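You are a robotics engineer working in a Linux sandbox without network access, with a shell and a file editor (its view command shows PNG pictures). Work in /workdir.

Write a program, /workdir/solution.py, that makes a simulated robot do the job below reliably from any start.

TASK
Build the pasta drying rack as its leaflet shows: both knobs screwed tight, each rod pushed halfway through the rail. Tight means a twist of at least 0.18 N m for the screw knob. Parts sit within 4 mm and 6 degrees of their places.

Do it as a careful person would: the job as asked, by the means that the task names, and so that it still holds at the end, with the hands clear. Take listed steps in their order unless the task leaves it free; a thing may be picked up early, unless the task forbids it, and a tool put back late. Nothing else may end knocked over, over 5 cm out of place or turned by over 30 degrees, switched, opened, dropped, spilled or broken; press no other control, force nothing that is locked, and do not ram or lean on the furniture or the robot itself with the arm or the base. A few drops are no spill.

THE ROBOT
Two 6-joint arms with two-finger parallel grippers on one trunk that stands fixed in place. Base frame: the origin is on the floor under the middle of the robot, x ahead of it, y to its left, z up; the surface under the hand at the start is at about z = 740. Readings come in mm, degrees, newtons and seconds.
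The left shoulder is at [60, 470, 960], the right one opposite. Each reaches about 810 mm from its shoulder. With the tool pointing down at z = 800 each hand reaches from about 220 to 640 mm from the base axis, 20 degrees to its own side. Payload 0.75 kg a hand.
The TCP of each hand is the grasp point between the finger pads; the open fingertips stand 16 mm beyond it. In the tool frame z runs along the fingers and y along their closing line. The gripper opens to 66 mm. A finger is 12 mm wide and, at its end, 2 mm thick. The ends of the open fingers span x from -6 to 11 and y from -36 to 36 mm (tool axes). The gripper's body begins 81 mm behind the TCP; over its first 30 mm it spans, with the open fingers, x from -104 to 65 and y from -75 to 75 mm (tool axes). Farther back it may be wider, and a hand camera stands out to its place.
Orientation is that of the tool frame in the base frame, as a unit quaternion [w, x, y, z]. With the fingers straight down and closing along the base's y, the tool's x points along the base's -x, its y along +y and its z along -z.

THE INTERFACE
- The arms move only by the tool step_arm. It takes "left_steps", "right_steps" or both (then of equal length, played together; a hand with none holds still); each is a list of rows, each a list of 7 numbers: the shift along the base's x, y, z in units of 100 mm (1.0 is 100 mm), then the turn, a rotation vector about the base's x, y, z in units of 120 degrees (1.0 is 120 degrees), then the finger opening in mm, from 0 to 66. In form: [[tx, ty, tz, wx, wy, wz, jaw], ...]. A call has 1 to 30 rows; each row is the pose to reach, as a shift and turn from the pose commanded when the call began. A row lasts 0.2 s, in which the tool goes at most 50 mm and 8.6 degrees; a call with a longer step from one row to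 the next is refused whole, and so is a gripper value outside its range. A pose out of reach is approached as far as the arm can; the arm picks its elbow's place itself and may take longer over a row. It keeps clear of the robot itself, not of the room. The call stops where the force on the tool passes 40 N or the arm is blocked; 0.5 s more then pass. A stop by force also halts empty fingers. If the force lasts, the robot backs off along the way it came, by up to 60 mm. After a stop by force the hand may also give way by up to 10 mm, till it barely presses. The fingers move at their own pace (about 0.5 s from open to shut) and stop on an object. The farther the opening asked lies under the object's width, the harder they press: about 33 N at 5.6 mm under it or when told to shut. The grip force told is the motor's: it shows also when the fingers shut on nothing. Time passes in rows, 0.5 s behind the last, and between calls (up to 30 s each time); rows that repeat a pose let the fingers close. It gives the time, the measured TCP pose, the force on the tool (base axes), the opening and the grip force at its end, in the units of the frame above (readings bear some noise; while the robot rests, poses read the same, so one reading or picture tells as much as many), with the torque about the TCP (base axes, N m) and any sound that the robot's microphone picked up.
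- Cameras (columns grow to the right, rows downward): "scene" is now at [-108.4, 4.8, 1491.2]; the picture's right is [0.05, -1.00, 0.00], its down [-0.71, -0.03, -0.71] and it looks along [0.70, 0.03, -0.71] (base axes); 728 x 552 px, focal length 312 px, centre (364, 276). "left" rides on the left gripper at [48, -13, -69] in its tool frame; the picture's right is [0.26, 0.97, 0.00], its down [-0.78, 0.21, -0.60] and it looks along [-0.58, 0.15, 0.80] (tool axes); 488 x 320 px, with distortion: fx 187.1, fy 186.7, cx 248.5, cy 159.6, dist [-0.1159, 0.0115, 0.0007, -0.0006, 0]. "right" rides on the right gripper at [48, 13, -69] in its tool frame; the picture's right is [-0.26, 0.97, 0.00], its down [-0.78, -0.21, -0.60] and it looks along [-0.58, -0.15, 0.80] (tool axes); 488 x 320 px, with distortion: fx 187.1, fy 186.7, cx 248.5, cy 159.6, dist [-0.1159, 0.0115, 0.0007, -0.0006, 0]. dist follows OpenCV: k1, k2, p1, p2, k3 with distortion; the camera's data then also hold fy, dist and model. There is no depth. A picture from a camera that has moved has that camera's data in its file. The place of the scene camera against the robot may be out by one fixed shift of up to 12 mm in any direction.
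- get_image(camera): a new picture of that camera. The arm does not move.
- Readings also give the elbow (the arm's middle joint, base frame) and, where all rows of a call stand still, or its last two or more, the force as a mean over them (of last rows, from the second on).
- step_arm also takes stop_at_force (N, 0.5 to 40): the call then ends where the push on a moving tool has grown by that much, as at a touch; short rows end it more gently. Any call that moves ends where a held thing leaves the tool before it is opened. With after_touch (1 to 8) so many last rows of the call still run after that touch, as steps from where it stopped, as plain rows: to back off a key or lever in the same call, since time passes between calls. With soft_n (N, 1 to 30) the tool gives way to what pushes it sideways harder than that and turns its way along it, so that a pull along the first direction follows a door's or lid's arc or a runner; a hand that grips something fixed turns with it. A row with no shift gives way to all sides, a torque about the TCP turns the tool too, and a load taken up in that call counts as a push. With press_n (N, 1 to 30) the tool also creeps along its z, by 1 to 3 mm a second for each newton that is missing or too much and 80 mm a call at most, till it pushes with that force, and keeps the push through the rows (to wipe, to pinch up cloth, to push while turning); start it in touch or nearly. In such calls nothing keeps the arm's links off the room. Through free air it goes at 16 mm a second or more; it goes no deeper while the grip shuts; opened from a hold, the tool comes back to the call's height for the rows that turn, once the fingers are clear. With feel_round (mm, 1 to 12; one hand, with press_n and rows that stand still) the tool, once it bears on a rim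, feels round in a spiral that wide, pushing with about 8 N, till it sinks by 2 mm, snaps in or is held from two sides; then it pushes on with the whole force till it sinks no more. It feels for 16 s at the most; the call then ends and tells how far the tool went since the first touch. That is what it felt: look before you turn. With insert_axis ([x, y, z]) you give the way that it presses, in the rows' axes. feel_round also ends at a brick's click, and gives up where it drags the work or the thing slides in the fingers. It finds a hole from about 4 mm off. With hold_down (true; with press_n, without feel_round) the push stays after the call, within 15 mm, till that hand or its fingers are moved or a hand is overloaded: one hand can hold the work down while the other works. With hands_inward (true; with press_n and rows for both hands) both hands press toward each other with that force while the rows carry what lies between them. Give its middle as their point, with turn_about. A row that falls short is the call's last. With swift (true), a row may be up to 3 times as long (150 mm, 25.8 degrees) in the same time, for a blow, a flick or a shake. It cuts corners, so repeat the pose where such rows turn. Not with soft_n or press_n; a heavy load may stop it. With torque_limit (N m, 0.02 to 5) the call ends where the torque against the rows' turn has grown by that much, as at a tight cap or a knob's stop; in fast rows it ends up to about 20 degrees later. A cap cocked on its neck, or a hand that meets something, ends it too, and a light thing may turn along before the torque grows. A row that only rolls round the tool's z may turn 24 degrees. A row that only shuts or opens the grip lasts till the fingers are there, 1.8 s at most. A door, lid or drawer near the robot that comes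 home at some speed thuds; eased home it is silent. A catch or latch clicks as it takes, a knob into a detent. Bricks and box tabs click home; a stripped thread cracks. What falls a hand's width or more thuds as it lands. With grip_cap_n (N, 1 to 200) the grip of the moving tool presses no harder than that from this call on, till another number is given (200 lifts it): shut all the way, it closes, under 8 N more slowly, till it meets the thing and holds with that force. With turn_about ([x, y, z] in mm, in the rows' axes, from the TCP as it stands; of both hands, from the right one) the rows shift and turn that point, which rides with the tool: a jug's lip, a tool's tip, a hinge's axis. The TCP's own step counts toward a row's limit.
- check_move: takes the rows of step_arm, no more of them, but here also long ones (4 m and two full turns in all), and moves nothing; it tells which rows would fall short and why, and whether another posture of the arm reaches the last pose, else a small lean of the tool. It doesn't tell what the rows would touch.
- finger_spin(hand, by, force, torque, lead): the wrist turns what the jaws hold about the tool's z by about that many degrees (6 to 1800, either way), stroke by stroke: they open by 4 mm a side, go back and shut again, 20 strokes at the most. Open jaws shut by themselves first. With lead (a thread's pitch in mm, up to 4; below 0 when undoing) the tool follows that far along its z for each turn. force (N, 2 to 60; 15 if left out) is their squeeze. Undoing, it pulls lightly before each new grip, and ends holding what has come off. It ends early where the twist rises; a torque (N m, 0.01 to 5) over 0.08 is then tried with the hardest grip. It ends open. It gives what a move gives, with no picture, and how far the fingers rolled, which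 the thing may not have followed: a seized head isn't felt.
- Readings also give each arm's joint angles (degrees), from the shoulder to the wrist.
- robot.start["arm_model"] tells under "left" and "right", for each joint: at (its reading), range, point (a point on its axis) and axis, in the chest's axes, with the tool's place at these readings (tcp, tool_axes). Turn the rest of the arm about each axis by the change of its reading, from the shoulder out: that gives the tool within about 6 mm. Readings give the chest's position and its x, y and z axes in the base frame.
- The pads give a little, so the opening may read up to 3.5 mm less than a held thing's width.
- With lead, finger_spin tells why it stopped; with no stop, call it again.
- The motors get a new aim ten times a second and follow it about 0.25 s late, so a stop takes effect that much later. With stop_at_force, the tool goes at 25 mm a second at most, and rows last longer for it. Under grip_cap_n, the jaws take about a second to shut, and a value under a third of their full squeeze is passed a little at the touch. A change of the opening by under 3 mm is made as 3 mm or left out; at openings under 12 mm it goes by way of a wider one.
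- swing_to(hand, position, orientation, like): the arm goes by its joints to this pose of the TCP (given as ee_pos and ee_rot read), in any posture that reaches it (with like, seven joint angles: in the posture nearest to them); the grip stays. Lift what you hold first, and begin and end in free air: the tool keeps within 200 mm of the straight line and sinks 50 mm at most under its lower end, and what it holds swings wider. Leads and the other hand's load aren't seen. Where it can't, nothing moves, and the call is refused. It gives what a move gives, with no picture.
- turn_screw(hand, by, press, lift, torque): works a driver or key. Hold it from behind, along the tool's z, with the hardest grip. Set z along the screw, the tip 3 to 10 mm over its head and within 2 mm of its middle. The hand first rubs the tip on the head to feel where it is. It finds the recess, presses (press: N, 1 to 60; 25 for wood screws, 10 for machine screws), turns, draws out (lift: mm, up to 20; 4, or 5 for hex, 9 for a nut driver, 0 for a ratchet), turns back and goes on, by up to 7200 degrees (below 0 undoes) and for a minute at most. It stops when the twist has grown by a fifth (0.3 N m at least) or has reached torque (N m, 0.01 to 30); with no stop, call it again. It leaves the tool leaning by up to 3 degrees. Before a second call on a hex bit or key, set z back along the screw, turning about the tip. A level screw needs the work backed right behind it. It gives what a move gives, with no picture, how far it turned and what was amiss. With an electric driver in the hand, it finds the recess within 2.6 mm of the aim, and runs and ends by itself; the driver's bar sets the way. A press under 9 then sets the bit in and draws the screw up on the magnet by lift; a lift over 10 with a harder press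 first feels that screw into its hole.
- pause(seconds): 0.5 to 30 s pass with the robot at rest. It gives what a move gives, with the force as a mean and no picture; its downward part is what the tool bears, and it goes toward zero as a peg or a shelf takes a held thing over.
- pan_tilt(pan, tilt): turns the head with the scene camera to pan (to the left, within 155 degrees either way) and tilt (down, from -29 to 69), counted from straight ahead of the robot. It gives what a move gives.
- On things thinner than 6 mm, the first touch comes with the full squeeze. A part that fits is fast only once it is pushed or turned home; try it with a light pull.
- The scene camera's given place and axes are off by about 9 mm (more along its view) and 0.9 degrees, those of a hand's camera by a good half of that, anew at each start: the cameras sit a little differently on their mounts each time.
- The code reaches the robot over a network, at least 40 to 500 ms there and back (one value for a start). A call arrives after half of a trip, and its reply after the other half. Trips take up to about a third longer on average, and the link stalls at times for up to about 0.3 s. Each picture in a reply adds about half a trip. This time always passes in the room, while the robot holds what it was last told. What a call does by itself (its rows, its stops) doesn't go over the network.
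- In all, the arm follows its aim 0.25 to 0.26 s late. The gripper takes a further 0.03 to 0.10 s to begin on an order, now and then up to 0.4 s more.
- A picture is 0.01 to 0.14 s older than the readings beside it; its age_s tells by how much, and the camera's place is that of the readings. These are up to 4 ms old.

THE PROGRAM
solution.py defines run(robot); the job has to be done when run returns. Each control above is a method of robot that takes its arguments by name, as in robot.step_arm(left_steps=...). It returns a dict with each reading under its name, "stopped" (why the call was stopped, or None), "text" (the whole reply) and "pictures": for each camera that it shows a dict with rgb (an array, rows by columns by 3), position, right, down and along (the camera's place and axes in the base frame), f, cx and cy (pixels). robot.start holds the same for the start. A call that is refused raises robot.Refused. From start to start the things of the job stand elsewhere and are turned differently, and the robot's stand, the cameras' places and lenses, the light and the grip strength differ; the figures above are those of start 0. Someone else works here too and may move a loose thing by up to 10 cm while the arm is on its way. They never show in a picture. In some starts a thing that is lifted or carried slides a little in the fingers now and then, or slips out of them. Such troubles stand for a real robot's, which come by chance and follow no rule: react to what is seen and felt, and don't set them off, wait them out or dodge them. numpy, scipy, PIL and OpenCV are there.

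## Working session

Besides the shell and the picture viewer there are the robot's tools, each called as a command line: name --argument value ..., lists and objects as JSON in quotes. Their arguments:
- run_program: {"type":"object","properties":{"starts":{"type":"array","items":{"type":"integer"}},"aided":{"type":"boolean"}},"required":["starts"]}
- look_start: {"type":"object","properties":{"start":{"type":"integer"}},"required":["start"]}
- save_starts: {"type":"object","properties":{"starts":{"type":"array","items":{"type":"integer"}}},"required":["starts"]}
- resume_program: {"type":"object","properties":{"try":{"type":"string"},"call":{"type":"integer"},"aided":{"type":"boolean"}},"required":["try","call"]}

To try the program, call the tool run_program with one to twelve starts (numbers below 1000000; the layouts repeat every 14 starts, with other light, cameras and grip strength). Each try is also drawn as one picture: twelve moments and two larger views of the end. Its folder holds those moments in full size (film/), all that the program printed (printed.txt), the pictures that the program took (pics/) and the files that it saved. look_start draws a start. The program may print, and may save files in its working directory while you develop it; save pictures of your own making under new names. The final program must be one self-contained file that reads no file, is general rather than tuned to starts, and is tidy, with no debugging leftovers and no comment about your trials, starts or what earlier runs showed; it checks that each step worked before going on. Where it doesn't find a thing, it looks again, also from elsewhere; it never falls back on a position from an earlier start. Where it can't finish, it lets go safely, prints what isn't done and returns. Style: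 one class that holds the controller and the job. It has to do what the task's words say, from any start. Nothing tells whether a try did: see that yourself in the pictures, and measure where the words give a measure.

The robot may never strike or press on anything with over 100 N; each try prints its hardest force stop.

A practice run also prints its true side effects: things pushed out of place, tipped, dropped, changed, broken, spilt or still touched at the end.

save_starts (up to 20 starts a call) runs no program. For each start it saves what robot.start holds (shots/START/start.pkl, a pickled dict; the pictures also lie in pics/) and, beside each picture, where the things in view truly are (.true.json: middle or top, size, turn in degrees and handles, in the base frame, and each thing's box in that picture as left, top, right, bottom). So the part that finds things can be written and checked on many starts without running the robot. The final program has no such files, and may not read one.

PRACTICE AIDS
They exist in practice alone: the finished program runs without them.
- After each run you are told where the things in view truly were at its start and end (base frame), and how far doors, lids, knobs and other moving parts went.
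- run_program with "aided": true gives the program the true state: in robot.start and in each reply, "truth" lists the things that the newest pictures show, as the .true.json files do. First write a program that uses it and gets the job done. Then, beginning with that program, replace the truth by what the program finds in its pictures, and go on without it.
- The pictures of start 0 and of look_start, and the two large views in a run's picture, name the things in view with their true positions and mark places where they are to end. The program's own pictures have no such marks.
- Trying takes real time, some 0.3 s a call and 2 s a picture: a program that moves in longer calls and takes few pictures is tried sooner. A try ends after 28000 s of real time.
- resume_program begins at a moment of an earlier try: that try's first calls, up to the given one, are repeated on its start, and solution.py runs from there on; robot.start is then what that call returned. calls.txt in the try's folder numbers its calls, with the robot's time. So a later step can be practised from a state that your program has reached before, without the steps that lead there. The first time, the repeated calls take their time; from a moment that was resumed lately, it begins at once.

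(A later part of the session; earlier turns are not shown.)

View /workdir/dev/m.png

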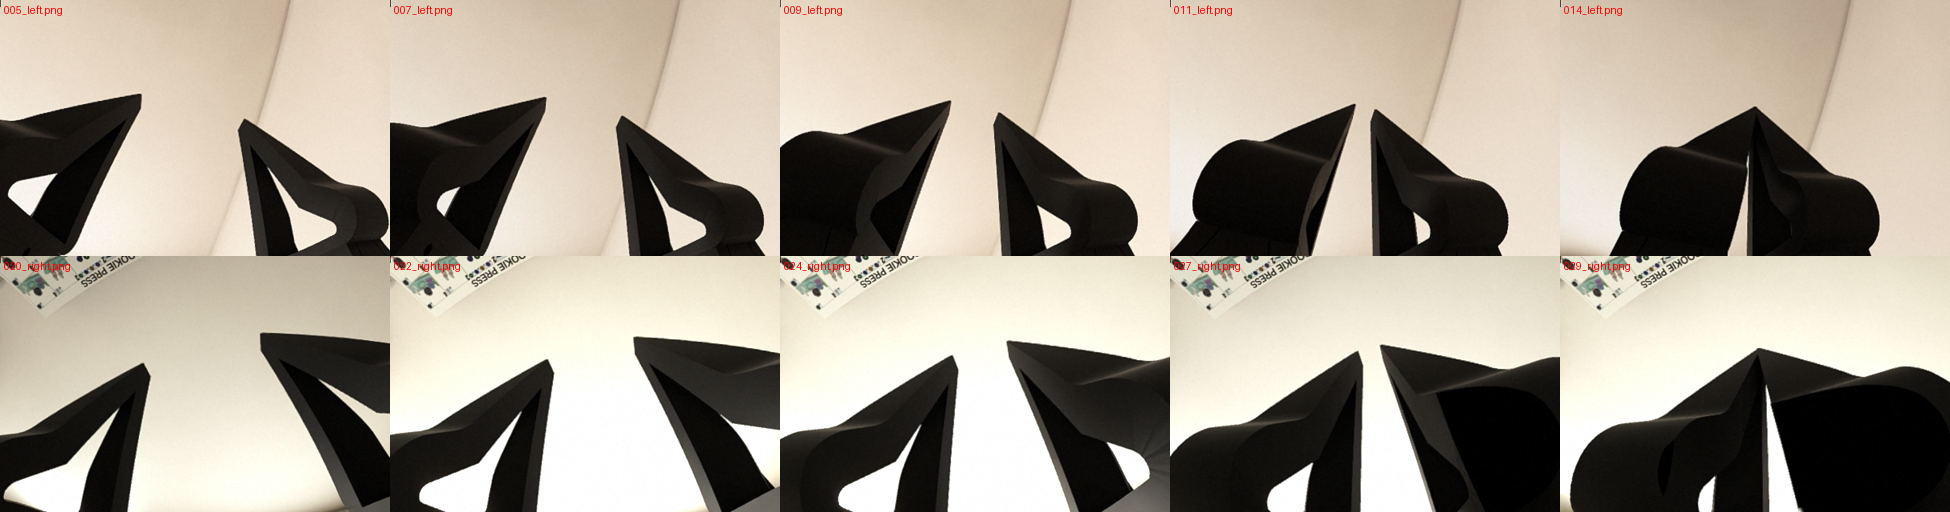

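```bash
cd /workdir; ls dev runs; cat dev/kin.py; cat dev/lib1.py
```

```text
dev:
all0.png
all1.png
cal.pkl
cal2.pkl
g0.png
g11.png
g7.png
kin.py
lib0.py
lib1.py
m.png
m2.png
m3.png
mont.py
proto.py
t1.py
t2.py
t3.py
t4.py
t5.py
t6.py
t7.py
t8.py
t9.py
tab.py

runs:
002_start1
003_start0
004_start0
005_start0
005_start11
005_start7
006_start0
006_start11
006_start2
006_start7
import numpy as np
from scipy.spatial.transform import Rotation as Rot
def rv(v): return Rot.from_rotvec(np.radians(v)).as_matrix()
def torv(R): return np.degrees(Rot.from_matrix(R).as_rotvec())
def q2R(q): return Rot.from_quat([q[1],q[2],q[3],q[0]]).as_matrix()
def R2q(R):
    q=Rot.from_matrix(R).as_quat(); return [float(q[3]),float(q[0]),float(q[1]),float(q[2])]
DOWN=np.diag([-1.,1,-1])
def down(yaw=0,pitch=0): return rv([0,0,yaw])@rv([0,-pitch,0])@DOWN
LT=199.7
T0=np.array([[0,0,1.],[0,1,0],[-1,0,0]])  # tool axes when pointing +x
def fk(h,q,jac=False):
    s=1 if h=='right' else -1
    p=np.array([60,-470.*s,960]); R=np.eye(3); P=[];A=[]
    for ax,off,a in (([0,0,s],[0,0,0],q[0]),([0,1,0],[0,0,0],q[1]),([0,1,0],[59.55,0,300],q[2]-90),([s,0,0],[200,0,0],q[3]),([0,1,0],[100,0,0],q[4]),([s,0,0],[0,0,0],q[5])):
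        p=p+R@np.array(off,float); P.append(p); A.append(R@np.array(ax,float)); R=R@rv(np.array(ax,float)*a)
    p=p+R@np.array([LT,0,0]); R=R@T0
    if not jac: return p,R
    J=np.array([np.r_[np.cross(a,p-o)*np.pi/180,a] for a,o in zip(A,P)]).T
    return p,R,J,P
def ik(h,p,R,q0):
    q=np.array(q0,float)
    for i in range(30):
        a,b,J,_=fk(h,q,True); e=np.r_[p-a,torv(R@b.T)]
        if np.abs(e).max()<1e-5: break
        d=np.linalg.lstsq(J,e,rcond=None)[0]; q+=d*min(1,20/np.abs(d).max())
    return q
def qr(r,h): return np.delete(np.array(r[h+'_joint angles']),2)
import pickle
def ik0(h,p,R):
    s=1 if h=='right' else -1
    w=np.array(p,float)-R[:,2]*LT-[60,-470*s,960]
    r=np.hypot(w[0],w[1]); d=np.hypot(r,w[2]); a=np.hypot(59.55,300)
    if d>a+300-4: return None
    q1=np.degrees(np.arctan2(w[1],w[0]))*s
    sh=np.degrees(np.arctan2(w[2],r)+np.arccos((a*a+d*d-300**2)/(2*a*d)))
    q2=90-sh-11.227; q3=180-np.degrees(np.arccos((a*a+300**2-d*d)/(2*a*300)))+11.227
    M=(rv([0,0,q1*s])@rv([0,q2+q3-90,0])).T@R@T0.T
    e=Rot.from_matrix(M).as_euler('XYX',degrees=True)
    return np.array([q1,q2,q3,e[0]*s,e[1],e[2]*s])
class C:
    def __init__(s,robot):
        s.r=robot; s.last=robot.start
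        s.cmd={h:[np.array(robot.start[h+'_ee_pos'],float),q2R(robot.start[h+'_ee_rot'])] for h in('left','right')}
        s.jaw={h:66. for h in('left','right')}
        s.log=[]
    def pose(s,h): return np.array(s.last[h+'_ee_pos']),q2R(s.last[h+'_ee_rot'])
    def move(s,h,p=None,R=None,jaw=None,step=40,rot=8,hold=0,**kw):
        p0,R0=s.cmd[h]
        p=p0 if p is None else np.array(p,float); R=R0 if R is None else R
        if jaw is not None: s.jaw[h]=jaw
        w=torv(R@R0.T); d=p-p0
        n=int(max(1,np.ceil(np.linalg.norm(d)/step),np.ceil(np.linalg.norm(w)/rot)))
        ts=list(np.arange(1,n+1)/n)+[1.]*hold; t0=0
        while ts:
            c,ts=ts[:30],ts[30:]
            rows=[[*(d*(t-t0)/100),*(w*(t-t0)/120),s.jaw[h]] for t in c]
            s.last=s.r.step_arm(**{h+'_steps':[[float(x) for x in r] for r in rows]},**kw)
            t0=c[-1]
            if s.last['stopped']: print('STOP',s.last['stopped']); break
        s.cmd[h]=[p0+d*t0,rv(w*t0)@R0]
        pp,RR=s.pose(h)
        print(h,'cmd',s.cmd[h][0].round(1),'err',(pp-s.cmd[h][0]).round(1),torv(RR@s.cmd[h][1].T).round(1),'F',s.last[h+'_wrist_force'],s.last[h+'_wrist_torque'],'w',s.last[h+'_gripper_width'],'t',s.last['time'])
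        return s.last
    def pic(s,cam):
        r=s.r.get_image(camera=cam); s.log.append(dict(cam=cam,pic=r['pictures'][cam],truth=r.get('truth'),r={k:v for k,v in s.last.items() if k not in('pictures','truth')},cmd={k:[v[0].copy(),v[1].copy()] for k,v in s.cmd.items()})); return r
    def save(s): pickle.dump(s.log,open('log.pkl','wb'))
```

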